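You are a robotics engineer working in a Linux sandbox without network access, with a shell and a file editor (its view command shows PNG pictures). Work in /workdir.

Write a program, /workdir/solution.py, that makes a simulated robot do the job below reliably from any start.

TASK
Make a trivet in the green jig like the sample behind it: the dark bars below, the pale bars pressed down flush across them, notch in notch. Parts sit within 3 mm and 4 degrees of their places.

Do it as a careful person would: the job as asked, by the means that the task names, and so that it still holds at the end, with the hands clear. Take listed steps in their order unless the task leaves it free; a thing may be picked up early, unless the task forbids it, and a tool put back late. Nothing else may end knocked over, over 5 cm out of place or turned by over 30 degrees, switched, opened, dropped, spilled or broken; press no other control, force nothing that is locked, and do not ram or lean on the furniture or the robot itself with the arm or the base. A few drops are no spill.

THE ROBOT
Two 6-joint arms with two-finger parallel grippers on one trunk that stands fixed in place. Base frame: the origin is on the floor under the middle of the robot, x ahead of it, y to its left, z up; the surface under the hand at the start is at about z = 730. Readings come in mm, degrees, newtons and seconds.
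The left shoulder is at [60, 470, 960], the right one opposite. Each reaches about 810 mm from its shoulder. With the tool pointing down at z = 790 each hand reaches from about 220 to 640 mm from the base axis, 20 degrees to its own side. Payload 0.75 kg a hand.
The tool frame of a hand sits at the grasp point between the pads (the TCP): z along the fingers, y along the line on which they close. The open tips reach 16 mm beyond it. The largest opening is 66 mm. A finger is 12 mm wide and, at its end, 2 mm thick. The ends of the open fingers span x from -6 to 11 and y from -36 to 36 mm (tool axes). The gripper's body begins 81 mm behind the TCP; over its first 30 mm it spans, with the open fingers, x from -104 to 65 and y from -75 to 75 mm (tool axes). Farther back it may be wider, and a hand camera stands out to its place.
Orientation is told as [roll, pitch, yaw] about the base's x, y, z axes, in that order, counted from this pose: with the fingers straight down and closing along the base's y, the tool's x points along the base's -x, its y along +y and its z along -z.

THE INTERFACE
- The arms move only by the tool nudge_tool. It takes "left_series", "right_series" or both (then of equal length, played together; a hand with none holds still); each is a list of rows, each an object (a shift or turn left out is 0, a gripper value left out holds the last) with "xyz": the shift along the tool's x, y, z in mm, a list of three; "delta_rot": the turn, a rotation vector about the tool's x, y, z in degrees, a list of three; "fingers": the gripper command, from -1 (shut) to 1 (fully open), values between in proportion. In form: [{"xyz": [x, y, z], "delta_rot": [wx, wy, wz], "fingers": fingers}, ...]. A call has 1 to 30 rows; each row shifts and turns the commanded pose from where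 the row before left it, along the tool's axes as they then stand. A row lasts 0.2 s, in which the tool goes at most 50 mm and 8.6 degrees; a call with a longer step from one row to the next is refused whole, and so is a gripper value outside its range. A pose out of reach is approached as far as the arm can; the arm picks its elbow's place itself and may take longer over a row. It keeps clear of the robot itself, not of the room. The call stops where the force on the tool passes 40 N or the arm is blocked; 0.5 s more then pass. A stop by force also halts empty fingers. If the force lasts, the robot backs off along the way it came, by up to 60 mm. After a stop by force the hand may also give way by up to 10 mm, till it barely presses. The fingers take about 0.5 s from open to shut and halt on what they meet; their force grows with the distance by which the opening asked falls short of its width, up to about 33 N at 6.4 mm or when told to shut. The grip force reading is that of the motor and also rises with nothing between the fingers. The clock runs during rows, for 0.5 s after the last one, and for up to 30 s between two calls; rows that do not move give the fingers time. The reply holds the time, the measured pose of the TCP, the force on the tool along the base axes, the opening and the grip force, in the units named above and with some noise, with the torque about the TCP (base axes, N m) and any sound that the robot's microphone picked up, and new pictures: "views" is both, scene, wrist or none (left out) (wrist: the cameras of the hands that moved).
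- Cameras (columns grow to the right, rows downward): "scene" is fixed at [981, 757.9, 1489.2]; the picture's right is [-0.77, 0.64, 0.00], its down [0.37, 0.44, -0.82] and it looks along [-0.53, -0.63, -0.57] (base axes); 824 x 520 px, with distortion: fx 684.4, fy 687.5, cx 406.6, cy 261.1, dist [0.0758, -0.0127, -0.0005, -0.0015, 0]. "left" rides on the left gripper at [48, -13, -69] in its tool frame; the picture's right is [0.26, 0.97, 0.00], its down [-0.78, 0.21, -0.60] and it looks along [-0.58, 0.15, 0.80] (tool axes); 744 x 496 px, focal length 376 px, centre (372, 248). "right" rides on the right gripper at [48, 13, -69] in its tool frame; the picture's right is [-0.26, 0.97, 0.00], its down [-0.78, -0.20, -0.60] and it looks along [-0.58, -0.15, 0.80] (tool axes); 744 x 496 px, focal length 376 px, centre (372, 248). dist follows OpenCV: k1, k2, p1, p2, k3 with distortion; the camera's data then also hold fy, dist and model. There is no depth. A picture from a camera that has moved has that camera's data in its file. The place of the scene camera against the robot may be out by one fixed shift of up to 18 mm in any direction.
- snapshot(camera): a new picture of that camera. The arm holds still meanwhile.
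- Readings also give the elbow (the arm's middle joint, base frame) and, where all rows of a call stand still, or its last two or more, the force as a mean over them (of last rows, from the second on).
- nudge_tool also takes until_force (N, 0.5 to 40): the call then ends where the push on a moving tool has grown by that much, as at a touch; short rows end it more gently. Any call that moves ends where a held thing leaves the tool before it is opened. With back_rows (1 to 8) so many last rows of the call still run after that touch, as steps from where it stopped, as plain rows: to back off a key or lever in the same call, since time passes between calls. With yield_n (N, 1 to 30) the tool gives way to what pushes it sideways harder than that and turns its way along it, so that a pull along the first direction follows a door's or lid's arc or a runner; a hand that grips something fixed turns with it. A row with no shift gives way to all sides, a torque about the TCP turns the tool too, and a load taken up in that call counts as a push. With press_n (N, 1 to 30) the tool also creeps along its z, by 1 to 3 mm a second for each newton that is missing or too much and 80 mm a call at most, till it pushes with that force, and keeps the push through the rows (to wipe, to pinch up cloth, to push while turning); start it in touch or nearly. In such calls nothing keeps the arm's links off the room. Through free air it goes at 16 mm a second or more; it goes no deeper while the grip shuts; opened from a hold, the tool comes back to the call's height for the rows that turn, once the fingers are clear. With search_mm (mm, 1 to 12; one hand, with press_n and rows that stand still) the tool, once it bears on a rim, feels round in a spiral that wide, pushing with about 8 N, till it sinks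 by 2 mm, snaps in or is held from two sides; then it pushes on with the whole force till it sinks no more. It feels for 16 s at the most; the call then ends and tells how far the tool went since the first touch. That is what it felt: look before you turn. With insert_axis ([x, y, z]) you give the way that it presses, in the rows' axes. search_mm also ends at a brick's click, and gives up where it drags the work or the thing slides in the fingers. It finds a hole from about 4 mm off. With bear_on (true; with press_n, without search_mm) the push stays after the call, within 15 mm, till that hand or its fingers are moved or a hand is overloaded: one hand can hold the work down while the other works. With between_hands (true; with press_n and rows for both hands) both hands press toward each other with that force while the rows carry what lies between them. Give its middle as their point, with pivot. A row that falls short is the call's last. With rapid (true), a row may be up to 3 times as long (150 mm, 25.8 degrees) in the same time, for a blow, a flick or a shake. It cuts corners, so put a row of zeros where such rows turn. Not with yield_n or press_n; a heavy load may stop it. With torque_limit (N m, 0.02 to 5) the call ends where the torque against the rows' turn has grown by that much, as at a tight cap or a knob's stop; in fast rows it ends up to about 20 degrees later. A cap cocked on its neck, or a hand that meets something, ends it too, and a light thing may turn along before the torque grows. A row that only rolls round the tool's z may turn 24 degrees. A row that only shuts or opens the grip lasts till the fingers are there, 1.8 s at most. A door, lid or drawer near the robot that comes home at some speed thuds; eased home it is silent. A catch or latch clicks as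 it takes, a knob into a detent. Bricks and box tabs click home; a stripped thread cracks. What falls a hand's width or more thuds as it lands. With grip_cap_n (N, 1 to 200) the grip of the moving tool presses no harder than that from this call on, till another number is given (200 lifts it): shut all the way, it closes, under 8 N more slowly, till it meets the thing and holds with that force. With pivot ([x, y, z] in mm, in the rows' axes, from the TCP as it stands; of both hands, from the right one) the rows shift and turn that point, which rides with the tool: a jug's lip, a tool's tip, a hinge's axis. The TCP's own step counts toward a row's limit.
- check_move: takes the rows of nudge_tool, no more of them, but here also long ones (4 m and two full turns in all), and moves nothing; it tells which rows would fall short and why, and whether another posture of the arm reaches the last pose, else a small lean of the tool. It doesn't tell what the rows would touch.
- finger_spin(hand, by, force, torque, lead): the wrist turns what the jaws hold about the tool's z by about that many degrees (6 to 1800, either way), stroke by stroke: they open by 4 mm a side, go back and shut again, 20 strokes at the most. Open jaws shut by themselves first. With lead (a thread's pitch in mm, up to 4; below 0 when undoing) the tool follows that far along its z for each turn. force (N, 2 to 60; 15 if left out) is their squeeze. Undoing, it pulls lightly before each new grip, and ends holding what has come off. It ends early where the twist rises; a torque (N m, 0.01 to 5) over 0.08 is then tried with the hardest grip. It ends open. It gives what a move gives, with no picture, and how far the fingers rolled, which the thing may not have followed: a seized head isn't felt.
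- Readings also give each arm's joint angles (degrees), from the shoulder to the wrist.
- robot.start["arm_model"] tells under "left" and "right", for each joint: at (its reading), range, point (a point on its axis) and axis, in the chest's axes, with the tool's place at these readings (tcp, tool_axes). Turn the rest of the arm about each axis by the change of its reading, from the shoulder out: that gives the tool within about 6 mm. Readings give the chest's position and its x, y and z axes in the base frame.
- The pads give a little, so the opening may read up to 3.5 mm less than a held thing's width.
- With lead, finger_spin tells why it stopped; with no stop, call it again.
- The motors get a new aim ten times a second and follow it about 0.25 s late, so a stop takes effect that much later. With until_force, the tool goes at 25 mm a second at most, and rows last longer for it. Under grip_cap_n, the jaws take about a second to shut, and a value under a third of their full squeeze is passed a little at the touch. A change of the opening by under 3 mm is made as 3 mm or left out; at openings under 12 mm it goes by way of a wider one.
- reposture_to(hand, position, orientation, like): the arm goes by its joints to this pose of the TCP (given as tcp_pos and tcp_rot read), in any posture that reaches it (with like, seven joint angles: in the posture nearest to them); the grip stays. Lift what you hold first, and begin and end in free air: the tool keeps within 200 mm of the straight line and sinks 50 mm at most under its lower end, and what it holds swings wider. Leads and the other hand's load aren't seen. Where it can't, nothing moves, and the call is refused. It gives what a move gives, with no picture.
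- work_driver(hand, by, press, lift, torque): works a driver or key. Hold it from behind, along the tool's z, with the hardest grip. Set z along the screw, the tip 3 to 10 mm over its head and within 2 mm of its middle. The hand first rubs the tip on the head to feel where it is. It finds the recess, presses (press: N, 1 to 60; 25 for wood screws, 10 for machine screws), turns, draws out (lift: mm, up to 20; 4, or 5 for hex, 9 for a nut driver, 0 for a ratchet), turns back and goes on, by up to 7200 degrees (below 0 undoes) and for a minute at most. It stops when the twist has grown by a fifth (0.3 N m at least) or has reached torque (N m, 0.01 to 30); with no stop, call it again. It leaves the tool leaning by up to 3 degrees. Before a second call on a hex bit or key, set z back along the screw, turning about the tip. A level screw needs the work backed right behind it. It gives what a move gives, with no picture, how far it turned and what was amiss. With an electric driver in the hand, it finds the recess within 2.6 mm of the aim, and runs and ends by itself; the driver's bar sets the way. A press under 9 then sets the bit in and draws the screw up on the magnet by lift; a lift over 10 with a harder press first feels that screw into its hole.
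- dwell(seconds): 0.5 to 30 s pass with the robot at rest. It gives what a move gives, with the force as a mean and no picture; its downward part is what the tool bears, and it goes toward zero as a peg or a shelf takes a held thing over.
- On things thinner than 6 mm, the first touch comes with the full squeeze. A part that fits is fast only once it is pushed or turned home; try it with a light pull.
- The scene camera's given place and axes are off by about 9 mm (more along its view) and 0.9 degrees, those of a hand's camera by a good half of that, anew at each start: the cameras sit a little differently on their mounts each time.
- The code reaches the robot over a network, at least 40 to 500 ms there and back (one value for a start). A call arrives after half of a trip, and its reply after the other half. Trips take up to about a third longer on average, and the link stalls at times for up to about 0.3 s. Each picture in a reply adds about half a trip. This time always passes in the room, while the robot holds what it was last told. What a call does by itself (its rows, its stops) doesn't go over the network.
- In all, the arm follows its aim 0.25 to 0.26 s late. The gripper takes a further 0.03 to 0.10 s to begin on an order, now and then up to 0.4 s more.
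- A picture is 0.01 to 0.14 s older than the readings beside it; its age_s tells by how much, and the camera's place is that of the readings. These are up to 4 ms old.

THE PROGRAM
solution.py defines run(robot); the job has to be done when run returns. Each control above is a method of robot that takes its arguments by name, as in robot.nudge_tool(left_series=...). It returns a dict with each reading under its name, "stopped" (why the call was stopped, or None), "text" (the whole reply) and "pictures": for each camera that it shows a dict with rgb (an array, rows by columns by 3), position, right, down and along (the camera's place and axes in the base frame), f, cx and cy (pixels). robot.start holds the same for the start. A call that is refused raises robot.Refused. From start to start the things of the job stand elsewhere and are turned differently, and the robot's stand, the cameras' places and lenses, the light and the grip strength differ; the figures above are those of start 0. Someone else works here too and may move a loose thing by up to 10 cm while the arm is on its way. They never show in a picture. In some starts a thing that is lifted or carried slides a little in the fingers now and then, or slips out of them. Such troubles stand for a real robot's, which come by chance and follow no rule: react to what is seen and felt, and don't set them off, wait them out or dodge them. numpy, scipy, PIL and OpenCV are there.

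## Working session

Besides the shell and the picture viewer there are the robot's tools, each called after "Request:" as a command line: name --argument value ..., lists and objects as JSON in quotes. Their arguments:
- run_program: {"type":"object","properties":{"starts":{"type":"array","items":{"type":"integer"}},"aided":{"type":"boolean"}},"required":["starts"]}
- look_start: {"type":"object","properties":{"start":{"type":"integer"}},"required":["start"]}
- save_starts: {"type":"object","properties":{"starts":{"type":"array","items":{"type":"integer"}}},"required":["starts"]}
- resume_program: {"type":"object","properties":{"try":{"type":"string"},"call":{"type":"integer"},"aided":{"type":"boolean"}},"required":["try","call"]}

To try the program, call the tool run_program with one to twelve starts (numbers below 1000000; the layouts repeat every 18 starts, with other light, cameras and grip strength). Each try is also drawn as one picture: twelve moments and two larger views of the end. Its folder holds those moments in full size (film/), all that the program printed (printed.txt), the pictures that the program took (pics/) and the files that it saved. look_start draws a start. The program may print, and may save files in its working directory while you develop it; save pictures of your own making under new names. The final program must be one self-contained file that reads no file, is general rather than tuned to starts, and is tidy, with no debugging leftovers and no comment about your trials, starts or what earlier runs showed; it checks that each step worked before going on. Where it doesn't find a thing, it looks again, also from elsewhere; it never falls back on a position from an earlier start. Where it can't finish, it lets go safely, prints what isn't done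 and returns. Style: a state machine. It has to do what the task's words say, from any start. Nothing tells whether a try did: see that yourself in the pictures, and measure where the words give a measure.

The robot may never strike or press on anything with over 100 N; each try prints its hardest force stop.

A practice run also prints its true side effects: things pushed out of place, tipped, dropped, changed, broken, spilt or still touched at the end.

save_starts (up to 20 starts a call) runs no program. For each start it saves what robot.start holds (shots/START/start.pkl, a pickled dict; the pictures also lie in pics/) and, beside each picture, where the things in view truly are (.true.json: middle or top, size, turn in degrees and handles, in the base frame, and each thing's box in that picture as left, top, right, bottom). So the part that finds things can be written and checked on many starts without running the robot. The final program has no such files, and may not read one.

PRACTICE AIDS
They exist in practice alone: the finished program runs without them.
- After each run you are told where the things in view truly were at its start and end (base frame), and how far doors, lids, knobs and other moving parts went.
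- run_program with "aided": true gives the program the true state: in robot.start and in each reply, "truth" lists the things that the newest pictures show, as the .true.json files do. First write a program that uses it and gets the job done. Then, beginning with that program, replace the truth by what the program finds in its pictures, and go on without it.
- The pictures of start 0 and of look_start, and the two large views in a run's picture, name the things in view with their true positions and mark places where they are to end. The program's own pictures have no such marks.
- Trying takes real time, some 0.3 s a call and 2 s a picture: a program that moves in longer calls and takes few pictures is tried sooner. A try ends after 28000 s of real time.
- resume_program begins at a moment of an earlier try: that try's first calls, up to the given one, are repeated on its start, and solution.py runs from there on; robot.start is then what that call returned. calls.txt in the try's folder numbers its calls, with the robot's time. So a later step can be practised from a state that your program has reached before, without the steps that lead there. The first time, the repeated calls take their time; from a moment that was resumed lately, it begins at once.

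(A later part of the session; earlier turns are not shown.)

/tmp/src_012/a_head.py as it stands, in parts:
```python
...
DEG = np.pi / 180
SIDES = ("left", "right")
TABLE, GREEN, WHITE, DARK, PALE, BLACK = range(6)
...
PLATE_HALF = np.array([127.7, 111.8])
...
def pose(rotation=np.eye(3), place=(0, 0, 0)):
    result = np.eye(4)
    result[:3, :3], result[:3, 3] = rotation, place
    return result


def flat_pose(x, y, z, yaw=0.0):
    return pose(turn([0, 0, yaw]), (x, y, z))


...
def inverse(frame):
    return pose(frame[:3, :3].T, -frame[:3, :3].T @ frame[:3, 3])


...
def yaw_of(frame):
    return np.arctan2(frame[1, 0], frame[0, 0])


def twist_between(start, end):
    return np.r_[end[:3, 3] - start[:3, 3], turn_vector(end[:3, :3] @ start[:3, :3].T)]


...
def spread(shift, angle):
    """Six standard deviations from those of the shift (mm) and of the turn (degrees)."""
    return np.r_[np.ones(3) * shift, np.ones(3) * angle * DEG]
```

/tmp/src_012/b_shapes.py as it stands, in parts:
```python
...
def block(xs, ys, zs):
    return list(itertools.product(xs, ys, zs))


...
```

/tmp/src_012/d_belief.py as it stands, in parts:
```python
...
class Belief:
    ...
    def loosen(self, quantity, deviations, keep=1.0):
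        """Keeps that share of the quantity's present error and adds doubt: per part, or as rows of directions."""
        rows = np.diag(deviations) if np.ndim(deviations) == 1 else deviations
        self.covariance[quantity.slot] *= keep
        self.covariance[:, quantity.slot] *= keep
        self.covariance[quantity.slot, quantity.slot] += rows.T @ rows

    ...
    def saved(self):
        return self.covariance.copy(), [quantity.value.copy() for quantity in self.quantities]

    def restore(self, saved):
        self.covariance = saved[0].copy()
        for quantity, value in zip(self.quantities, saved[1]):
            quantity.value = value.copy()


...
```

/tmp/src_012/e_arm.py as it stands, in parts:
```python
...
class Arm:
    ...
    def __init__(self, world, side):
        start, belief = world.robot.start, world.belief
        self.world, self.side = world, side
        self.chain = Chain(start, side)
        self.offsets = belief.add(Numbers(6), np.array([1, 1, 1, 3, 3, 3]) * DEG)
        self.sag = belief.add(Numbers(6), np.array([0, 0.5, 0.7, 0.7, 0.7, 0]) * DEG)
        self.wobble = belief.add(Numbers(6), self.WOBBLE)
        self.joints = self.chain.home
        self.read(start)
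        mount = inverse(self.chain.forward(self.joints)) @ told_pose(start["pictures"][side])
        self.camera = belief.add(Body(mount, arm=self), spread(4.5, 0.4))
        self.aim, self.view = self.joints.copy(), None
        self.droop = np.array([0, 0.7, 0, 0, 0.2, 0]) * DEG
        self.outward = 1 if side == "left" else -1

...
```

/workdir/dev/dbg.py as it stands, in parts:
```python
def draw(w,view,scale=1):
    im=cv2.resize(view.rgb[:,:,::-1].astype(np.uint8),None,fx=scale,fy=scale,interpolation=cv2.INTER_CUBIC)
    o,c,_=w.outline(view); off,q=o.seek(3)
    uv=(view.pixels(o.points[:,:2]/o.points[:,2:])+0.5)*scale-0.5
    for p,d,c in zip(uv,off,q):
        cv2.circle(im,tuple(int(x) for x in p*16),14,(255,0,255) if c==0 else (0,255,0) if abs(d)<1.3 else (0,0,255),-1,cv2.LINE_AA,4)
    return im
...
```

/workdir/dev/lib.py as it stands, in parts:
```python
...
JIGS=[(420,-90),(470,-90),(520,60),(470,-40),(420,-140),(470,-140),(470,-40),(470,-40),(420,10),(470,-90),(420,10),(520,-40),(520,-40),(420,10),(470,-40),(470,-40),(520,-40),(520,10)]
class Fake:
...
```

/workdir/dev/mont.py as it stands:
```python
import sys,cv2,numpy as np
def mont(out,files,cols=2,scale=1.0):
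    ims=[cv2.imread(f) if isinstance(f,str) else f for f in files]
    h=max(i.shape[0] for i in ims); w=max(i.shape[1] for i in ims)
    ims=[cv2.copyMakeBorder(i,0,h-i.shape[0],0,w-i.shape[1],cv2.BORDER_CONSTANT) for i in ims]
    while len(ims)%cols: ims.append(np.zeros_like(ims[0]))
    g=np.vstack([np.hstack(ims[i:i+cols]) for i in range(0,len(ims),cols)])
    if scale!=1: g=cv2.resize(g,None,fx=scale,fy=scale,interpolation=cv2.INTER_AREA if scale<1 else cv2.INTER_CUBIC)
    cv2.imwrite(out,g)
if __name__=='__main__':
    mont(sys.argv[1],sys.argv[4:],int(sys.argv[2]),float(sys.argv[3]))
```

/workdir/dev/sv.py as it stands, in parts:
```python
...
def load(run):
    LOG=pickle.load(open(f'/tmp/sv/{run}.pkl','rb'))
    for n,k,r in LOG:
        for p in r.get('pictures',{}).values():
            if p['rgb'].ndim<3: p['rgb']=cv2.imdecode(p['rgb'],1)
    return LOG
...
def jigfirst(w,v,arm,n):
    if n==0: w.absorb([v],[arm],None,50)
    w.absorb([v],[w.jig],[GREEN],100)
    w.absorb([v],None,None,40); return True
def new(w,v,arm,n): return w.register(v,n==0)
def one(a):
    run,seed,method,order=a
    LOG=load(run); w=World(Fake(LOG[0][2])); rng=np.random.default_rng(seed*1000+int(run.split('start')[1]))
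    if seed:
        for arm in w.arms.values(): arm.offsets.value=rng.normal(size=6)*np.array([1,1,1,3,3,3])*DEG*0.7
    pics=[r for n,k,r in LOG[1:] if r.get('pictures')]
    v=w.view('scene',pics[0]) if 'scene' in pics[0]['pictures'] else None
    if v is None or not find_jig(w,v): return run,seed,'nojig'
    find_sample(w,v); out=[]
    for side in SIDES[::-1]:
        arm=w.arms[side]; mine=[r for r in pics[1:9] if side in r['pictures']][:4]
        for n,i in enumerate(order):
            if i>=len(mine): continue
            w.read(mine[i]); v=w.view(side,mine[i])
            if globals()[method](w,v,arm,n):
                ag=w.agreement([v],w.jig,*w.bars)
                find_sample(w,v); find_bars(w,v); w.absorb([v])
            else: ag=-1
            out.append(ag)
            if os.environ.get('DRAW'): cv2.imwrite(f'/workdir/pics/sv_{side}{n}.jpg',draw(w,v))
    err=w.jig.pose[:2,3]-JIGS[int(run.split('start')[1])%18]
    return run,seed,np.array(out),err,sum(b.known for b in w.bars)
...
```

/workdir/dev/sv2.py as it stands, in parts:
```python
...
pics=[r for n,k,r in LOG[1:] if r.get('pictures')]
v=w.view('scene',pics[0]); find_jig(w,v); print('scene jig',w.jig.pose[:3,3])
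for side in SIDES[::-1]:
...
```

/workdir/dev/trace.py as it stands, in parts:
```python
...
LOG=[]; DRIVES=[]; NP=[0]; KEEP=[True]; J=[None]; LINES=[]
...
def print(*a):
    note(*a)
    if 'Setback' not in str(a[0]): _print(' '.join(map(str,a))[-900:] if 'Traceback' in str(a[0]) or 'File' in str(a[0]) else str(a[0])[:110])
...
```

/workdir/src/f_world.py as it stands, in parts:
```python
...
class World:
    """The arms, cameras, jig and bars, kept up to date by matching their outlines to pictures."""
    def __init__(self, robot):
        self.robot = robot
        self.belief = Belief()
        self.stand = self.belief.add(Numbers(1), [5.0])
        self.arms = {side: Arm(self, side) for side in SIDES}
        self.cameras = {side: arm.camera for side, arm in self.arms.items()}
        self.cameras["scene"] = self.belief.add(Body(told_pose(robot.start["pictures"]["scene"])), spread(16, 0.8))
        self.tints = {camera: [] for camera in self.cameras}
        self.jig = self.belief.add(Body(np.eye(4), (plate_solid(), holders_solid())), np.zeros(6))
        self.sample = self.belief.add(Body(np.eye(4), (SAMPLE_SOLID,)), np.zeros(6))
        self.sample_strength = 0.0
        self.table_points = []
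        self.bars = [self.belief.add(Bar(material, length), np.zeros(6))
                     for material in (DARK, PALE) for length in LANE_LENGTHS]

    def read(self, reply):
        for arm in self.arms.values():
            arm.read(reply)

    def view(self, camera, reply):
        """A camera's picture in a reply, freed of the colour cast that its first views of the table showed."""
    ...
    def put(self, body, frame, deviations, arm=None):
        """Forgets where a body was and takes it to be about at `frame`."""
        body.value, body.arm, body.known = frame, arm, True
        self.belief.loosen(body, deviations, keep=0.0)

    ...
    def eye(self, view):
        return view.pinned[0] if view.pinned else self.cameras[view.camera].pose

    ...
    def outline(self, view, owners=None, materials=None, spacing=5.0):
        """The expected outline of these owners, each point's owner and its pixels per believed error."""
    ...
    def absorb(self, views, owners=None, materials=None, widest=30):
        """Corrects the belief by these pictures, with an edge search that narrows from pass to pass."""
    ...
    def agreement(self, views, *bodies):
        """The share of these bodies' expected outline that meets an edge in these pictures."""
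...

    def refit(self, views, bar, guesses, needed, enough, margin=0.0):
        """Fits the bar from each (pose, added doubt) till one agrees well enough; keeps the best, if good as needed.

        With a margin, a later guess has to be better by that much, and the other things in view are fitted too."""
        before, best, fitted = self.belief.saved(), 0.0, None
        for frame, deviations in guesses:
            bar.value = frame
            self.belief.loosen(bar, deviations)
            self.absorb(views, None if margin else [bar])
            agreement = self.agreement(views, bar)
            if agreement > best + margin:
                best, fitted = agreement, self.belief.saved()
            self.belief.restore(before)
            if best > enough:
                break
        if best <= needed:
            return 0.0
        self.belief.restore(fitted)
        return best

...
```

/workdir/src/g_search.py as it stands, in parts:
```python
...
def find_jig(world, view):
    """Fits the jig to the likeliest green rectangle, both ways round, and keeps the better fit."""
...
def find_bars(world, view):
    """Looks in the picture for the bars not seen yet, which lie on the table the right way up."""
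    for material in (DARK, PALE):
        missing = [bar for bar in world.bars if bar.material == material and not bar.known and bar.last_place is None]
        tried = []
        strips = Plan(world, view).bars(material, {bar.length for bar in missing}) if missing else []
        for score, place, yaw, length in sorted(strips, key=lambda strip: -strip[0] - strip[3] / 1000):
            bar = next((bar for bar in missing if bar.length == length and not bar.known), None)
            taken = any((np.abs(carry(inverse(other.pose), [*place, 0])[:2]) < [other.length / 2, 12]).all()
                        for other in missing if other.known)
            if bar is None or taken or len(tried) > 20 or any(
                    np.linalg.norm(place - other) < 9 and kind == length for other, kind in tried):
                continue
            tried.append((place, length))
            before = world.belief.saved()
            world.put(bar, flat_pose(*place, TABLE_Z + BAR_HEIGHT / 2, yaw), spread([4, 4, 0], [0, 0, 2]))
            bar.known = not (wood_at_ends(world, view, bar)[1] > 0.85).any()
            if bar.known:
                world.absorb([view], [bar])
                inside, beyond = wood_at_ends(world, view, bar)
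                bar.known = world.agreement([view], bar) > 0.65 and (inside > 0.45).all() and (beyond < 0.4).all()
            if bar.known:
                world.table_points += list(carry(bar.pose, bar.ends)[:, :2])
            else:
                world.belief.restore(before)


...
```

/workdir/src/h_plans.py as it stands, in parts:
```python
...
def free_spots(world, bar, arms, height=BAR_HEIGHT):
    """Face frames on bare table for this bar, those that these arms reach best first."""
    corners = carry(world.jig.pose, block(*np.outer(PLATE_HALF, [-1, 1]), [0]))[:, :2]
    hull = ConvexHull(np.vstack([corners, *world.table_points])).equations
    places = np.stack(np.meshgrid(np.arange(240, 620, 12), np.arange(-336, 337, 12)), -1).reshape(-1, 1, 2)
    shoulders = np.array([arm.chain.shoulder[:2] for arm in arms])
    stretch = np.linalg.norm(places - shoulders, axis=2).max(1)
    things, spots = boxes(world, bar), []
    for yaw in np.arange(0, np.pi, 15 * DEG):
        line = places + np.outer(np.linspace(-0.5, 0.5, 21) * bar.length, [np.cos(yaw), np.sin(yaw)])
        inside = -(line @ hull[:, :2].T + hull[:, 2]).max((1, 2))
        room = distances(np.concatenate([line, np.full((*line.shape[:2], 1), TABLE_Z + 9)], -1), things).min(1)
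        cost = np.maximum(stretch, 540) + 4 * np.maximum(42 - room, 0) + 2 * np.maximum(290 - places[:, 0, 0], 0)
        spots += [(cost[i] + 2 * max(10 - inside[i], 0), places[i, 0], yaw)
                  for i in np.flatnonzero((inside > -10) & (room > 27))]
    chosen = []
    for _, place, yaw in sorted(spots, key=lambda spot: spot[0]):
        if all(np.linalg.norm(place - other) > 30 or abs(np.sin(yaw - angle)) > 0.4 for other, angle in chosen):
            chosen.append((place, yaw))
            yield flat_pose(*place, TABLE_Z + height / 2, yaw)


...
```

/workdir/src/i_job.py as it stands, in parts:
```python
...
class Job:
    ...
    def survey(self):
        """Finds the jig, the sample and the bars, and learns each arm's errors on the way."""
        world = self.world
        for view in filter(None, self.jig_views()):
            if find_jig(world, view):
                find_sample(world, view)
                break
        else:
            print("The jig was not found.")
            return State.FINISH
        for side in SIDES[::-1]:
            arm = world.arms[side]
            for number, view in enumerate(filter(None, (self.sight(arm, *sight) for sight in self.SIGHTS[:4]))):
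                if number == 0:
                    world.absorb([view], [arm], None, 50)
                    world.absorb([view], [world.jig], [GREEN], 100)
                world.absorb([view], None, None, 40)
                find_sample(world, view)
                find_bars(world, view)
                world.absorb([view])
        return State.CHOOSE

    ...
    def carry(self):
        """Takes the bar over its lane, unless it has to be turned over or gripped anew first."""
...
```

```bash
cd /workdir; dev/py dev/mont.py pics/m.png 2 0.9 pics/sv_left1.jpg pics/sv_left2.jpg; python3 - <<'EOF'
import pickle
L=pickle.load(open('/tmp/sv/013_start107.pkl','rb'))
for n,k,r in L[:13]:
    print(n,[ (s,len(k[s])) for s in k if 'series' in s],r.get('clock'),r.get('left_joint angles'),r.get('left_contact_force'),[(c,p.get('age_s')) for c,p in r.get('pictures',{}).items()])
EOF
```

```text
start [] 0.0 [32.2, 14.4, 0.0, 88.7, 0.0, 77.6, 32.1] [0.3, 0.2, 0.3] [('scene', 0.08), ('right', 0.023), ('left', 0.048)]
nudge_tool [('left_series', 9)] 2.5 [7.2, -21.8, 0.0, 130.3, 0.3, 69.9, -10.2] [8.5, -0.4, 0.6] []
nudge_tool [('right_series', 13)] 5.7 [7.2, -21.9, 0.0, 130.5, 0.2, 69.8, -10.2] [6.7, -0.7, 1.0] []
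snapshot [] None None None [('scene', 0.082)]
nudge_tool [('right_series', 16)] 10.1 [7.2, -22.0, 0.0, 130.6, 0.2, 69.8, -10.2] [5.2, -0.9, -0.2] [('right', 0.021)]
nudge_tool [('right_series', 8)] 15.6 [7.2, -22.0, 0.0, 130.7, 0.2, 69.8, -10.2] [3.8, -0.1, 0.1] [('right', 0.03)]
nudge_tool [('right_series', 28)] 24.5 [7.2, -22.2, 0.0, 130.7, 0.2, 69.7, -10.1] [3.4, 0.3, -0.6] [('right', 0.042)]
nudge_tool [('right_series', 10)] 28.0 [7.2, -22.2, 0.0, 130.7, 0.2, 69.7, -10.1] [3.1, 0.5, -0.1] [('right', 0.035)]
nudge_tool [('right_series', 25)] 35.6 [7.2, -22.3, 0.0, 130.7, 0.2, 69.7, -10.1] [1.5, -0.1, -1.1] []
nudge_tool [('left_series', 14)] 39.0 [52.7, 16.3, 0.0, 85.4, -3.2, 70.3, 13.4] [-5.6, 8.2, -1.4] [('left', 0.044)]
nudge_tool [('left_series', 8)] 44.4 [27.4, 32.6, 0.0, 60.0, 4.5, 92.2, 26.6] [-12.2, 4.9, -2.8] [('left', 0.051)]
nudge_tool [('left_series', 28)] 52.4 [41.3, 43.4, 0.0, 51.8, -13.4, 71.6, -135.5] [-11.1, 10.5, -1.8] [('left', 0.025)]
nudge_tool [('left_series', 9)] 55.8 [39.8, -1.3, 0.0, 107.6, -13.7, 59.2, -134.4] [7.4, -7.3, 1.8] [('left', 0.024)]
```

View /workdir/pics/m.png

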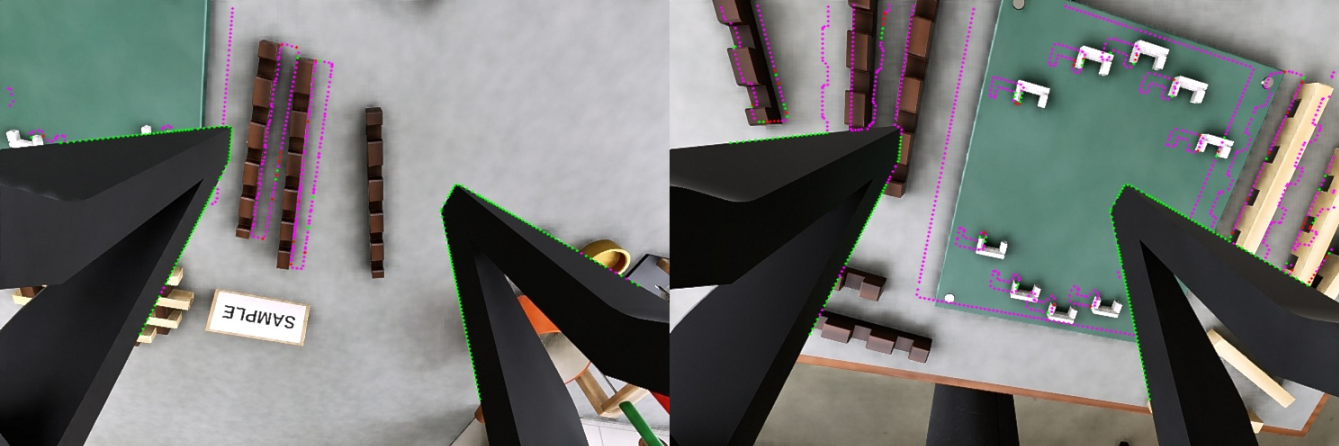

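```bash
cd /workdir; cat > dev/sv3.py <<'EOF'
from sv import *
run=sys.argv[1]; LOG=load(run); w=World(Fake(LOG[0][2]))
pics=[r for n,k,r in LOG[1:] if r.get('pictures')]
v=w.view('scene',pics[0]); find_jig(w,v); print('scene jig',w.jig.pose[:3,3],yaw_of(w.jig.pose)/DEG,np.sqrt(np.diag(w.belief.covariance)[w.jig.slot]))
if sys.argv[2]=='t': w.put(w.jig,flat_pose(*JIGS[int(run.split('start')[1])%18],742),spread([1,1,0],[0,0,.2]))
for side in SIDES[::-1]:
    arm=w.arms[side]; mine=[r for r in pics[1:9] if side in r['pictures']][:4]
    for n,r in enumerate(mine):
        w.read(r); v=w.view(side,r); e0=w.eye(v)
        o,_,Jc=w.outline(v,[w.jig]); sd=np.sqrt((Jc@w.belief.covariance*Jc).sum(1))
        jigfirst(w,v,arm,n); d=twist_between(e0,w.eye(v)); cv2.imwrite(f'/workdir/pics/sv_{side}{n}.jpg',draw(w,v))
        print(side,n,'sd %.1f'%np.median(sd),'moved',d[:3].round(),(d[3:]/DEG).round(1),'ag %.2f'%w.agreement([v],w.jig,*w.bars),'off',(arm.offsets.value/DEG).round(1),'jig',w.jig.pose[:2,3].round(),(yaw_of(w.jig.pose)/DEG).round(1),np.sqrt(np.diag(w.belief.covariance)[w.jig.slot])[:2].round())
EOF
dev/py dev/sv3.py 013_start107 t; dev/py dev/sv3.py 013_start107 f
```

```text
scene jig [515.34  36.52 742.  ] 0.10467631266274276 [17.11 16.1   0.    0.    0.    0.01]
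right 0 sd 32.8 moved [ 10. -10.   6.] [ 1.   5.5 -1.3] ag 0.94 off [-2.9 -0.1 -0.1  5.1  2.5 -2.4] jig [520.  10.] -0.1 [1. 1.]
right 1 sd 2.4 moved [0. 1. 0.] [ 0.1 -0.  -0.2] ag 0.82 off [-2.8 -0.1 -0.1  5.2  2.3 -2.3] jig [520.  10.] -0.1 [1. 1.]
right 2 sd 3.1 moved [-3.  4. -1.] [ 0.4 -0.8 -0.2] ag 0.87 off [-2.4 -0.2  0.1  4.8  2.  -1.6] jig [519.  10.] -0.2 [1. 1.]
right 3 sd 2.8 moved [ 1. -1. -1.] [ 0.  -0.2 -0.2] ag 0.87 off [-2.4 -0.2 -0.1  4.8  2.3 -1.5] jig [519.  10.] -0.3 [1. 1.]
left 0 sd 29.7 moved [-4. -3.  5.] [-0.5 -2.1 -0.6] ag 0.97 off [ 0.8 -0.6  0.3 -1.4 -0.9  0.2] jig [519.  10.] -0.3 [1. 1.]
left 1 sd 2.9 moved [ 0.  0. -2.] [0.6 0.1 0.2] ag 0.94 off [ 0.9 -0.6  0.3 -1.7 -0.9  0.4] jig [520.  10.] -0.4 [1. 1.]
left 2 sd 3.1 moved [-1.  0. -1.] [-0.1 -0.1 -0. ] ag 0.94 off [ 0.9 -0.8  0.4 -1.7 -1.1  0.4] jig [520.  10.] -0.4 [1. 1.]
left 3 sd 2.5 moved [0. 0. 0.] [-0.1 -0.1  0. ] ag 0.92 off [ 0.9 -0.8  0.4 -1.7 -1.1  0.5] jig [520.  10.] -0.3 [1. 1.]
scene jig [515.34  36.52 742.  ] 0.10467631266274276 [17.11 16.1   0.    0.    0.    0.01]
right 0 sd 37.3 moved [-10.   4.   6.] [ 1.1  5.6 -0.8] ag 0.94 off [-0.1 -0.1 -0.1  5.   2.3 -0.2] jig [499.  27.] 0.4 [7. 5.]
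right 1 sd 3.2 moved [ 2. -4. -0.] [0.  0.2 0.2] ag 0.87 off [-0.6 -0.1 -0.2  5.1  2.5 -0.9] jig [502.  25.] 0.7 [6. 5.]
right 2 sd 3.8 moved [-2.  2. -1.] [ 0.  -0.6 -0.2] ag 0.87 off [-0.4  0.  -0.4  4.8  2.4 -0.5] jig [504.  26.] 0.6 [5. 5.]
right 3 sd 3.1 moved [-1. -2. -3.] [-0.1  0.   0.1] ag 0.89 off [-0.5 -0.2 -0.   4.8  2.3 -0.7] jig [504.  24.] 0.7 [5. 5.]
left 0 sd 31.2 moved [-5. -0.  5.] [-0.5 -2.  -0.9] ag 0.97 off [ 0.7 -1.   0.7 -1.3 -0.9 -0.3] jig [517.  12.] -0.7 [3. 2.]
left 1 sd 3.9 moved [ 3. -0. -3.] [ 0.5 -0.1  0.1] ag 0.93 off [ 0.7 -0.6  0.4 -1.6 -1.1 -0.2] jig [520.  10.] -0.8 [2. 2.]
left 2 sd 3.3 moved [-2. -2. -1.] [-0.3 -0.1 -0. ] ag 0.94 off [ 0.9 -0.6  0.4 -1.6 -1.2 -0. ] jig [520.   9.] -0.8 [1. 2.]
left 3 sd 2.5 moved [0. 0. 0.] [-0.1 -0.2  0.1] ag 0.91 off [ 0.9 -0.7  0.3 -1.6 -1.1  0.1] jig [520.   9.] -0.7 [1. 2.]
```

```bash
cd /workdir; python3 - <<'EOF'
def sub(f,a,b):
    s=open(f).read(); assert s.count(a)==1,(f,a,s.count(a)); open(f,'w').write(s.replace(a,b))
g='src/g_search.py'
sub(g,'''spread([4, 4, 0], [0, 0, 2]))
''','''spread([60, 60, 0], [0, 0, 10]))
''')
sub(g,'''                world.absorb([view], [bar])
                inside''','''                world.absorb([view], [bar], None, 14 * view.focal / np.linalg.norm(world.eye(view)[:3, 3] - bar.pose[:3, 3]))
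                inside''')
sub(g,'''list(carry(bar.pose, bar.ends)[:, :2])''','''list(carry(inverse(world.jig.pose) @ bar.pose, bar.ends))''')
h='src/h_plans.py'
sub(h,'''    corners = carry(world.jig.pose, block(*np.outer(PLATE_HALF, [-1, 1]), [0]))[:, :2]
    hull = ConvexHull(np.vstack([corners, *world.table_points])).equations
''','''    hull = ConvexHull(carry(world.jig.pose, world.table_points)[:, :2]).equations
''')
f='src/f_world.py'
sub(f,'''        self.table_points = []
''','''        self.table_points = block(*np.outer(PLATE_HALF, [-1, 1]), [0])
''')
sub(f,'''    def refit(self''','''    def register(self, view):
        """Takes in a picture from an arm that may be well off, starting with the plate, as nothing else is like it.

        Till the outlines meet, the arm's errors are doubted more and more."""
        before, fits = self.belief.saved(), []
        for doubt in (0, 0.5, 1.5):
            self.belief.loosen(self.arms[view.camera].offsets, np.full(6, doubt * DEG))
            self.absorb([view], [self.jig], [GREEN], 100)
            self.absorb([view], None, None, 40)
            fits.append((self.agreement([view], self.jig, *self.bars) - 0.05 * doubt, self.belief.saved()))
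            self.belief.restore(before)
            if fits[-1][0] > 0.75:
                break
        self.belief.restore(max(fits, key=lambda fit: fit[0])[1])

    def refit(self''')
e='src/e_arm.py'
sub(e,'''np.array([1, 1, 1, 3, 3, 3]) * DEG''','''spread(1.3 * DEG, 3)''')
s=open('dev/sv.py').read()
s=s.replace("def new(w,v,arm,n): return w.register(v,n==0)","""def new(w,v,arm,n):
    if n==0: w.absorb([v],[arm],None,50)
    w.register(v); return True""")
open('dev/sv.py','w').write(s)
EOF
sed -i 's/spread(1.3 \* DEG, 3)/np.array([1.3, 1.3, 1.3, 3, 3, 3]) * DEG/' src/e_arm.py
time dev/py dev/sv.py new 0123 "[0]"; dev/py dev/sv.py new 0123 "[0]" 013_start107 013_start109
```

```text
010_start47 0 [0.93 0.92 0.91 0.87 0.94 0.67 0.84 0.9 ] [1.33 4.82] 10
new [0, 1, 2, 3] n 30 bad 0 rms jig err 3.6 found 9.20 mean ag 0.907
013_start107 0 [0.94 0.94 0.9  0.9  0.91 0.97 0.92 0.92] [-1.08 -2.48] 7
013_start109 0 [0.9  0.95 0.89 0.85 0.94 0.72 0.9  0.93] [-1.8  -5.14] 10
new [0, 1, 2, 3] n 2 bad 0 rms jig err 4.3 found 8.50 mean ag 0.905
real	3m40.054s
user	7m6.190s
sys	0m4.752s
```

```bash
cd /workdir; DRAW=1 dev/py dev/sv.py new 0123 "[0]" 013_start109; cp pics/sv_left1.jpg pics/a1.jpg; DRAW=1 dev/py dev/sv.py new 0123 "[0]" 010_start47; dev/py dev/mont.py pics/m.png 2 0.9 pics/a1.jpg pics/sv_left1.jpg
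```

```text
013_start109 0 [0.9  0.95 0.89 0.85 0.94 0.72 0.9  0.93] [-1.8  -5.14] 10
new [0, 1, 2, 3] n 1 bad 0 rms jig err 5.4 found 10.00 mean ag 0.885
010_start47 0 [0.93 0.92 0.91 0.87 0.94 0.67 0.84 0.9 ] [1.33 4.82] 10
new [0, 1, 2, 3] n 1 bad 0 rms jig err 5.0 found 10.00 mean ag 0.872
```

View /workdir/pics/m.png

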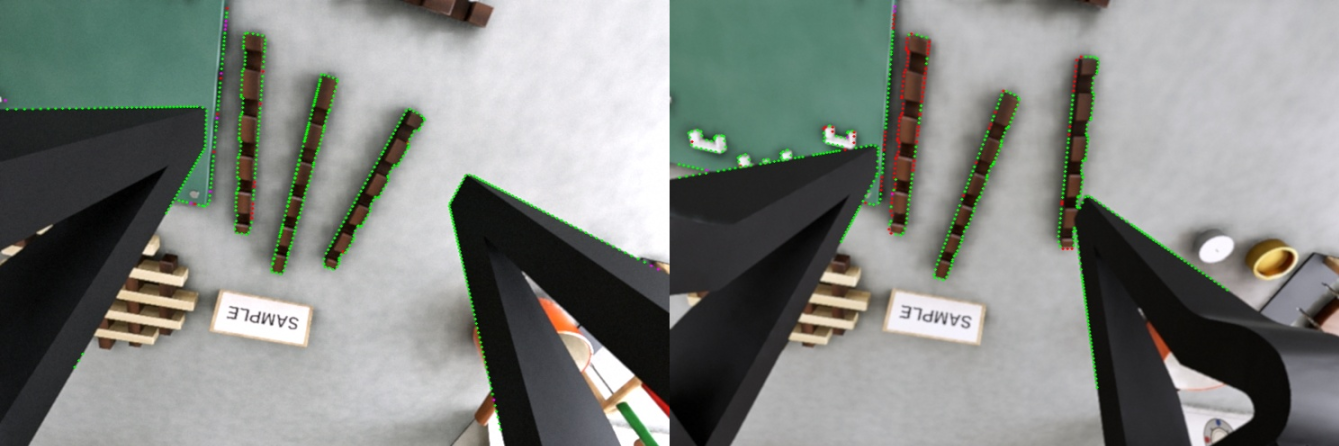

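```bash
cd /workdir; python3 - <<'EOF'
def sub(f,a,b):
    s=open(f).read(); assert s.count(a)==1,(f,a,s.count(a)); open(f,'w').write(s.replace(a,b))
g='src/g_search.py'
sub(g,'''                world.absorb([view], [bar], None, 14 * view.focal / np.linalg.norm(world.eye(view)[:3, 3] - bar.pose[:3, 3]))
''','''                distance = np.linalg.norm(world.eye(view)[:3, 3] - bar.pose[:3, 3])
                world.absorb([view], [bar], None, 14 * view.focal / distance)
''')
j='src/i_job.py'
sub(j,'''                    world.absorb([view], [world.jig], [GREEN], 100)
                world.absorb([view], None, None, 40)
''','''                world.register(view)
''')
sub(j,'''                world.absorb([view])
                seen =''','''                world.register(view)
                seen =''')
EOF
awk '/^#273/,/^#3[0-9][0-9]/' runs/013_start100/trace.txt | cut -c1-150 | head -42; echo; awk '/^#184/,/^#234/' runs/013_start102/trace.txt | cut -c1-150 | tail -42
```

```text
#273 t=468 right pale 190 mm bar [ 467.5 -138.1  739. ] -> 3 cost 0.8 tilt -14 off -17 roll 0 lean 0
   fit v70 approach n=2 0.93  bar [-1.   0.1  0. ] [ 0.   0.  -0.1] tool [0.5 0.2 0.5] op 49.9
     hover #275 [ 1.   1.1 34.1]
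   fit v71 approach n=2 0.96  bar [0.2 0.  0. ] [ 0.  0. -0.] tool [-0.  -0.2  0. ] op 49.9
     creep #276 [-2.5 -1.5 14.7]
     creep #277 [ 0.3  0.8 14.2]
     creep #278 [-0.9 -0.4  6.6]
     creep #279 [ 1.1  0.9 -0.3]
     creep #280 [ 1.1  0.9 -0.5]
     creep #281 [ 0.8  0.8 -0.8]
   fit v72 carry n=3 0.95  bar [-0.2 -0.2  0. ] [ 0.5 -0.6  0.3] tool [ 0.2 -0.  -0.1] op 13.0
   fit v73 insert n=3 0.96  bar [-0.  0.  0.] [-0.2 -0.   0. ] tool [ 0.8  1.1 -0.4] op 13.0
     hover #285 along -0.6 across 0.6/-0.0 h 42.2/46.5
   fit v74 insert n=3 0.94  bar [-0. -0.  0.] [-0.1 -0.   0. ] tool [ 0.1  0.5 -0.2] op 13.0
     hover #286 along 1.5 across 0.5/0.3 h 33.0/37.2
   fit v75 insert n=3 0.90  bar [ 0. -0.  0.] [-0.  0.  0.] tool [0.2 0.  0.2] op 13.0
     creep #287 along 1.7 across -1.3/-1.1 h 30.1/34.7
     creep #288 along -0.7 across 1.0/1.2 h 21.1/23.4
     creep #289 along -0.6 across 1.6/1.7 h 16.4/18.2
     push #290 along -1.5 across 1.3/2.1 h 17.0/17.3 F [-11.1 -10.3   7.5] 4
   stopped in insert the bar rests on the rim
Setback in INSERT: the bar rests on the rim
   recover #291 -> CARRY
   fit v76 carry n=3 0.91  bar [0.  0.  0.1] [ 0.1 -0.1  0. ] tool [-0.2  0.4 -0.2] op 13.0
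   fit v77 insert n=3 0.95  bar [-0.  0.  0.] [ 0.1 -0.2  0. ] tool [ 0.   0.1 -0.1] op 13.0
     hover #293 along -1.0 across -1.1/-0.5 h 40.2/43.7
   fit v78 insert n=3 0.92  bar [-0. -0. -0.] [-0.  -0.1  0. ] tool [0.1 0.  0. ] op 13.0
     hover #294 along -0.4 across -1.5/-1.1 h 33.5/37.2
   fit v79 insert n=3 0.89  bar [-0. -0. -0.] [-0. -0.  0.] tool [0.2 0.1 0. ] op 13.0
     creep #295 along 0.0 across -0.5/0.5 h 28.1/30.8
     creep #296 along -1.3 across 1.5/2.4 h 19.2/19.8
     creep #297 along -0.1 across -0.2/0.6 h 18.4/19.5
     creep #298 along 0.5 across -0.5/0.4 h 13.8/14.6
     creep #299 along -0.4 across 0.3/1.4 h 12.2/12.2
     creep #300 along 0.9 across -0.9/0.3 h 7.3/6.8
     push #301 along -0.5 across -0.7/0.5 h 3.0/0.9 F [5.8 7.9 4. ] 5
     push #302 along -0.4 across 0.4/1.1 h 2.8/0.5 F [-7.7 -7.1 -2.2] 0
   fit v80 inspect n=2 0.89  bar [0.1 0.  0. ] [-0.1  0.3  0. ] tool [-0.2  0.6 -0.2] op 66.0
   inspect [0.1 0.2] -> PRESS
     hover #307 [458.7 -68.8 782.8] [0.8 0.1 3. ]
     creep #308 [456.9 -70.7 770.6] [-12.6 -11.7   3.4]
     creep #309 [458.1 -70.9 769.3] [-12.1 -11.6   1.9]

     hover #187 [ 0.5 -1.  33.3]
   fit v54 approach n=2 0.87  bar [-0.1  0.   0. ] [-0.  0.  0.] tool [-0.7  0.5 -0. ] op 49.9
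     creep #188 [-0.1  0.3 14.6]
     creep #189 [ 1.4 -0.3  6.1]
     creep #190 [-0.1  0.8 -0.5]
   fit v55 carry n=3 0.64  bar [ 0.1 -0.8 -1.1] [ 0.   0.6 -0.7] tool [-0.1  0.  -0. ] op 13.2
   fit v56 carry n=47 0.00 (0.64) bar [0. 0. 0.] [0. 0. 0.] tool [0. 0. 0.] op 13.2
   fit v57 insert n=3 0.85  bar [-1.2  0.   3.7] [ 0.2 -2.1  0.1] tool [-0.3 -0.6 -0.2] op 13.2
     hover #195 along -1.4 across 0.0/0.5 h 32.2/34.5
   fit v58 insert n=3 0.88  bar [ 0.   0.1 -0.2] [-0.   0.1  0. ] tool [-0.   0.2 -0.2] op 13.2
     hover #196 along 3.1 across 0.2/-0.1 h 24.9/28.3
   fit v59 insert n=3 0.85  bar [ 0.   0.  -0.2] [0.  0.1 0. ] tool [-0.3  0.2 -0.2] op 13.2
     creep #197 along 0.2 across 1.2/1.5 h 18.6/21.6
     creep #198 along -0.1 across -0.6/0.0 h 10.6/12.4
     creep #199 along -0.7 across -1.1/-1.1 h 2.1/2.6
     push #200 along -0.7 across -0.6/-2.4 h 2.4/0.7 F [-2.6 -5.3  9. ] 5
     push #201 along -0.6 across -0.5/-2.0 h 2.2/0.9 F [6.5 8.  1.8] 0
   fit v60 inspect n=2 0.84  bar [-0.2 -0.6 -1.3] [ 0.1  0.4 -0.3] tool [ 0.  -0.6 -0.2] op 66.0
   inspect [ 1.2 -0.5] -> PRESS
     hover #206 [466.2 -39.5 782.9] [2.  1.9 2.5]
     creep #207 [465.  -40.7 768.9] [-10.  -12.5   2. ]
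     push #208 [464.4 -40.6 762.4] [ -9.8 -12.4  23.2]
   press_on right lean 0 d218 force 17 h 2.4
     hover #212 [584.9 -41.  785.3] [1.2 0.8 3.9]
     creep #213 [583.2 -41.9 771.8] [-11.7 -10.6   2.7]
     push #214 [582.4 -41.5 767.8] [13.7 10.4 21.4]
   press_on right lean 25 d218 force 17 h 6.1
     hover #218 [465.8 -40.2 781.1] [2.3 2.8 3.4]
     creep #219 [465.3 -40.6 769.5] [-12.1 -13.4   1.6]
     push #220 [464.6 -41.9 762.2] [10.4 10.8 31.5]
   press_on right lean 0 d218 force 24 h 2.2
     hover #224 [585.6 -39.  786.8] [2.  2.5 3.7]
     creep #225 [584.1 -40.  772.9] [-10.2  -8.5   2.6]
   !call 226 stopped in row 12 (right hand): the force on the tool passed its limit at 40 N (the readings are from after the stop); the commanded pose
   stopped in push stopped in row 12 (right hand): the force on the tool passed its limit at 40 N (the readings are from after the stop); the commande
   press_on right lean 25 d218 force 24 h 2.0
     hover #230 [465.6 -40.1 780.6] [2.6 2.5 3.4]
     creep #231 [464.5 -40.6 769.8] [-12.1 -14.1   1.6]
     push #232 [463.1 -41.9 762.2] [ 5.1  4.2 27.7]
   press_on right lean 1 d218 force 24 h 2.2
   press #234 -> CHOOSE
#234 t=463 right pale 124 mm bar [ 351.5 -178.4  739. ] -> 0 cost 0.1 tilt -0 off -20 roll 0 lean 0
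```

```bash
cd /workdir; grep -E "press_on|^#" runs/013_start102/trace.txt | cut -c1-110 | tail -32; dev/py dev/mont.py pics/m.png 2 0.9 runs/013_start102/v055*.jpg runs/013_start102/v060*.jpg
```

```text
   press_on right lean 0 d124 force 17 h 0.4
   press_on right lean 10 d124 force 17 h 1.5
#108 t=214 left dark 190 mm bar [585.2 189.4 739. ] -> [348.  24.] cost 4.7 tilt -0 off -20 roll 0 lean 0
#125 t=247 right dark 190 mm bar [348.2  25.8 739. ] -> 1 cost 0.6 tilt 14 off -23 roll 0 lean 0
   press_on right lean 0 d190 force 17 h 0.2
   press_on right lean 18 d190 force 17 h 0.5
#159 t=306 left dark 218 mm bar [615.3 153.6 739. ] -> [348.  36.] cost 5.5 tilt -14 off -17 roll 0 lean 0
#176 t=339 right dark 218 mm bar [347.6  38.  739. ] -> 2 cost 0.8 tilt -14 off -17 roll 0 lean 0
#184 t=372 right dark 218 mm bar [328.9  84.5 739. ] -> 2 cost 0.9 tilt 14 off 15 roll 0 lean 0
   press_on right lean 0 d218 force 17 h 2.4
   press_on right lean 25 d218 force 17 h 6.1
   press_on right lean 0 d218 force 24 h 2.2
   press_on right lean 25 d218 force 24 h 2.0
   press_on right lean 1 d218 force 24 h 2.2
#234 t=463 right pale 124 mm bar [ 351.5 -178.4  739. ] -> 0 cost 0.1 tilt -0 off -20 roll 0 lean 0
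#246 t=494 right pale 124 mm bar [ 330.9 -208.7  737. ] -> None cost 1.1 tilt -14 off -17 roll 0 lean None
#274 t=544 right pale 124 mm bar [ 436.  -287.3  739. ] -> 0 cost 0.1 tilt -0 off -20 roll 0 lean 0
   press_on right lean 0 p124 force 17 h -0.1
   press_on right lean 10 p124 force 17 h 0.1
#307 t=592 right pale 190 mm bar [ 601.2 -328.4  739. ] -> 1 cost 0.4 tilt -0 off 18 roll 0 lean 0
   press_on right lean 0 p190 force 17 h 0.4
   press_on right lean 25 p190 force 17 h 0.4
#341 t=642 right pale 218 mm bar [ 625.4 -251.9  739. ] -> 2 cost 0.8 tilt -14 off -17 roll 0 lean 0
   press_on right lean 0 p218 force 17 h 0.1
   press_on right lean 31 p218 force 17 h -0.2
#380 t=697 right pale 190 mm bar [ 583.4 -188.3  739. ] -> 3 cost 3.0 tilt 32 off 14 roll 0 lean 0
#397 t=723 right pale 190 mm bar [ 528.6 -263.3  739. ] -> 3 cost 3.0 tilt 32 off 14 roll 0 lean 0
   press_on right lean 9 p190 force 17 h 0.5
   press_on left lean 24 p190 force 17 h -0.3
#431 t=782 right pale 124 mm bar [408.7 120.4 739. ] -> 4 cost 13.1 tilt 24 off 50 roll -15 lean 8
   press_on right lean 25 p124 force 17 h 0.1
   press_on right lean 43 p124 force 17 h 0.0
```

View /workdir/pics/m.png

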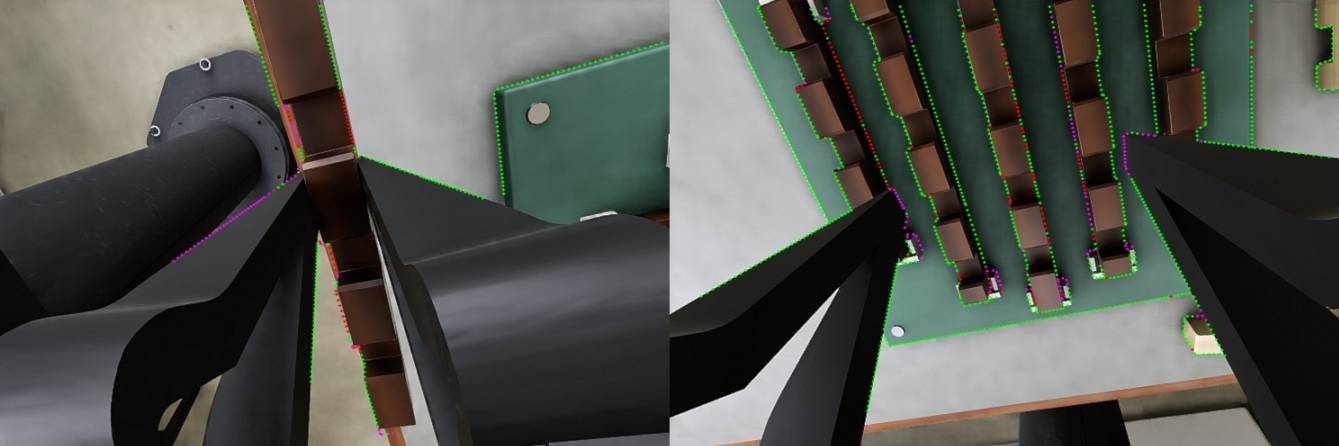

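```bash
cd /workdir; grep -h -B3 "stopped in push" runs/010_*/trace.txt runs/013_*/trace.txt | grep -c "stopped in push"; grep -l "stopped in push" runs/010_*/trace.txt runs/013_*/trace.txt; awk '/^#72 /,/^#1[0-9][0-9]/' runs/013_start110/trace.txt | cut -c1-130 | grep -v "creep\|hover" | head -24; awk '/^#289 /,/^#3[0-9][0-9]/' runs/013_start110/trace.txt | cut -c1-130 | head -24; grep -B2 -A3 "n=47" runs/013_start10[158]/trace.txt | cut -c15-150
```

```text
1
runs/013_start102/trace.txt
#72 t=156 left dark 218 mm bar [608.6 275.9 739. ] -> 2 cost 0.8 tilt -14 off -17 roll 0 lean 0
   fit v23 approach n=2 0.83  bar [-0.7 -0.5  0. ] [ 0.  -0.   0.2] tool [ 0.6 -0.9 -0.5] op 49.7
   fit v24 approach n=2 0.85  bar [ 0.  -0.1  0. ] [ 0. -0.  0.] tool [ 0.2 -0.2  0.1] op 49.7
   fit v25 carry n=3 0.91  bar [-0.3 -0.1  0.2] [ 0.4  0.2 -0.5] tool [ 0.3 -0.2 -0.5] op 13.0
   fit v26 insert n=3 0.45  bar [ 0.  0. -0.] [-0.  0. -0.] tool [-0.7 -0.3 -0.1] op 13.0
   fit v27 insert n=47 0.82  bar [ 5.2 -0.   9.4] [-0.3 26.1 -0.1] tool [ 0.  0. -0.] op 13.0
   fit v28 insert n=3 0.68  bar [ 0. -0.  0.] [ 0. -0.  0.] tool [-0.4  0.3 -0.5] op 13.0
   fit v29 insert n=47 0.00 (0.68) bar [0. 0. 0.] [0. 0. 0.] tool [0. 0. 0.] op 13.0
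   fit v30 insert n=3 0.55  bar [ 2.   0.  -0.6] [ 0.  -0.5 -0. ] tool [0.1 0.1 0.2] op 13.0
   fit v31 insert n=47 0.85  bar [-5.1  0.  -7.6] [ -0.5 -16.9   0.2] tool [-0.  0.  0.] op 13.0
     push #88 along -2.0 across -1.1/1.2 h 1.2/-0.5 F [-5.6  9.5  4.2] 4
     push #89 along -0.7 across -2.0/0.4 h 1.9/1.1 F [-2.3  0.6  3.3] 0
   fit v32 inspect n=2 0.81  bar [0.  0.1 0.8] [ 0.1  0.  -0. ] tool [-0.8 -0.2 -0.4] op 65.9
   inspect [0.2 0.8] -> PRESS
     push #96 [463.2  65.1 760. ] [-5.9  5.8 21.1]
   press_on left lean 1 d218 force 17 h -0.0
     push #102 [579.1  67.2 761.5] [ 3.5 -3.9 19.5]
   press_on left lean 25 d218 force 17 h -0.2
   press #104 -> CHOOSE
#104 t=219 left dark 190 mm bar [558.7 230.3 739. ] -> 1 cost 1.7 tilt 24 off 14 roll 0 lean 0
#289 t=563 left pale 124 mm bar [ 399.5 -154.   739. ] -> 4 cost 6.0 tilt 32 off 49 roll 0 lean 0
   fit v78 approach n=2 0.98  bar [-0.1  0.5  0. ] [0.  0.  0.3] tool [-0.7  0.4 -0.5] op 50.0
     hover #293 [-2.1 -0.2 38.6]
   fit v79 approach n=2 0.96  bar [0.3 0.  0. ] [ 0.  0. -0.] tool [-0.1  0.1 -0.5] op 50.0
     creep #294 [ 2.3 -1.4 16.2]
     creep #295 [ 0.6 -0.7 14.1]
     creep #296 [1.  0.1 4.6]
     creep #297 [ 0.7  0.2 -0.7]
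   fit v80 carry n=3 0.87  bar [ 0.2 -0.   0.1] [ 0.4  0.2 -0. ] tool [-0.  0.  0.] op 13.0
   fit v81 insert n=3 0.93  bar [ 0.2 -0.  -0.3] [ 0.1 -0.1  0.1] tool [ 0.2  0.3 -0.1] op 13.0
     hover #301 along -0.1 across 1.5/1.3 h 41.8/41.0
   fit v82 insert n=3 0.94  bar [ 0.2 -0.  -0.1] [-0. -0.  0.] tool [ 0.   0.1 -0.1] op 13.0
     hover #302 along -0.9 across 0.6/0.2 h 37.2/35.8
   fit v83 insert n=3 0.94  bar [ 0.2 -0.  -0.1] [-0.  0. -0.] tool [-0.2 -0.1 -0.1] op 13.0
   stopped in insert the bar has moved in the fingers
Setback in INSERT: the bar has moved in the fingers
   recover #303 -> CARRY
   fit v84 carry n=3 0.94  bar [ 0.2 -0.  -0.1] [-0.   0.1 -0. ] tool [0.1 0.1 0. ] op 13.0
   fit v85 lay_down n=3 0.95  bar [ 0.  -0.   0.2] [-0.1  0.  -0. ] tool [ 0.5  0.7 -0.2] op 13.0
     hover #306 z ends [755.6 753.3] [ 0.1 -1.2  1.8]
     creep #307 z ends [744.4 743.9] [-5.   4.8  3.2]
     creep #308 z ends [739.3 739.6] [-3.4  4.3  6.2]
     push #309 z ends [739.2 739.4] [1.5 1.9 3.6]
   lay_down #309 -> RELEASE
101/trace.txt-   fit v44 carry n=3 0.95  bar [-0.1  0.1 -1. ] [-0.1  0.3  0.4] tool [-0.   0.6  0.4] op 13.0
101/trace.txt-   fit v45 insert n=3 0.58  bar [ 0. -0. -0.] [ 0.1 -0.   0. ] tool [-0.9 -0.7 -0.9] op 13.0
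101/trace.txt:   fit v46 insert n=47 0.00 (0.58) bar [0. 0. 0.] [0. 0. 0.] tool [0. 0. 0.] op 13.0
101/trace.txt-     hover #168 along 0.8 across 1.4/1.5 h 39.7/35.2
101/trace.txt-   fit v47 insert n=3 0.79  bar [ 0.  -0.  -0.1] [ 0.1 -0.   0. ] tool [ 0.1  0.2 -0. ] op 13.0
101/trace.txt-     hover #169 along 0.5 across 0.6/0.3 h 25.1/22.4

105/trace.txt-     hover #119 along -0.8 across -2.3/-2.0 h 21.0/22.9
105/trace.txt-   fit v36 insert n=3 0.63  bar [ 0. -0. -0.] [ 0.  0. -0.] tool [-0.1  0.4  0.1] op 12.9
105/trace.txt:   fit v37 insert n=47 0.00 (0.63) bar [0. 0. 0.] [0. 0. 0.] tool [0. 0. 0.] op 12.9
105/trace.txt-     creep #120 along -0.6 across -0.5/0.2 h 17.1/18.9
105/trace.txt-     creep #121 along -0.1 across 0.4/0.9 h 10.6/11.8
105/trace.txt-     creep #122 along 0.4 across 0.1/0.9 h 10.7/12.1

108/trace.txt-     creep #49 [ 1.1  0.1 -0.2]
108/trace.txt-   fit v18 carry n=3 0.59  bar [-0.2  0.  -1.1] [ 1.2 -0.3 -0.1] tool [ 0.2  1.  -0.6] op 13.3
108/trace.txt:   fit v19 carry n=47 0.00 (0.59) bar [0. 0. 0.] [0. 0. 0.] tool [0. 0. 0.] op 13.3
108/trace.txt-   fit v20 insert n=3 0.86  bar [-0.2  0.1 -0.4] [-0.2  0.5  0.1] tool [-0.4  0.  -0.6] op 13.3
108/trace.txt-     hover #53 along -0.8 across 0.7/-0.3 h 37.4/33.1
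108/trace.txt-   fit v21 insert n=3 0.90  bar [-0.1  0.  -0.2] [-0.   0.3  0. ] tool [-0.2  0.5 -0.2] op 13.3
```

```bash
cd /workdir; dev/py dev/mont.py pics/m.png 3 0.7 runs/013_start110/v02[5678]*.jpg runs/013_start110/v03[01]*.jpg;  awk '/^#72 /,/^#1[0-9][0-9]/' runs/013_start110/trace.txt | cut -c1-130 | grep "creep\|hover" | sed -n 5,14p
```

```text
     hover #81 along 2.3 across 2.5/3.2 h 36.8/41.2
     hover #82 along 1.6 across 0.1/-1.2 h 25.3/29.0
     creep #83 along -2.3 across -0.3/0.5 h -16.3/50.1
     creep #84 along -1.6 across -0.3/1.0 h -22.2/43.4
     creep #85 along -1.3 across -0.3/-0.1 h -22.5/43.0
     creep #86 along -0.9 across -0.4/-0.1 h -22.6/43.0
     creep #87 along -0.2 across -1.2/-1.0 h -24.5/41.5
     hover #94 [463.8  64.5 775. ] [ 13.6 -14.5  -2.5]
     creep #95 [465.7  62.1 773. ] [-12.   11.9   1.1]
     hover #100 [584.5  62.7 784.9] [ 3.2 -2.2  2.9]
```

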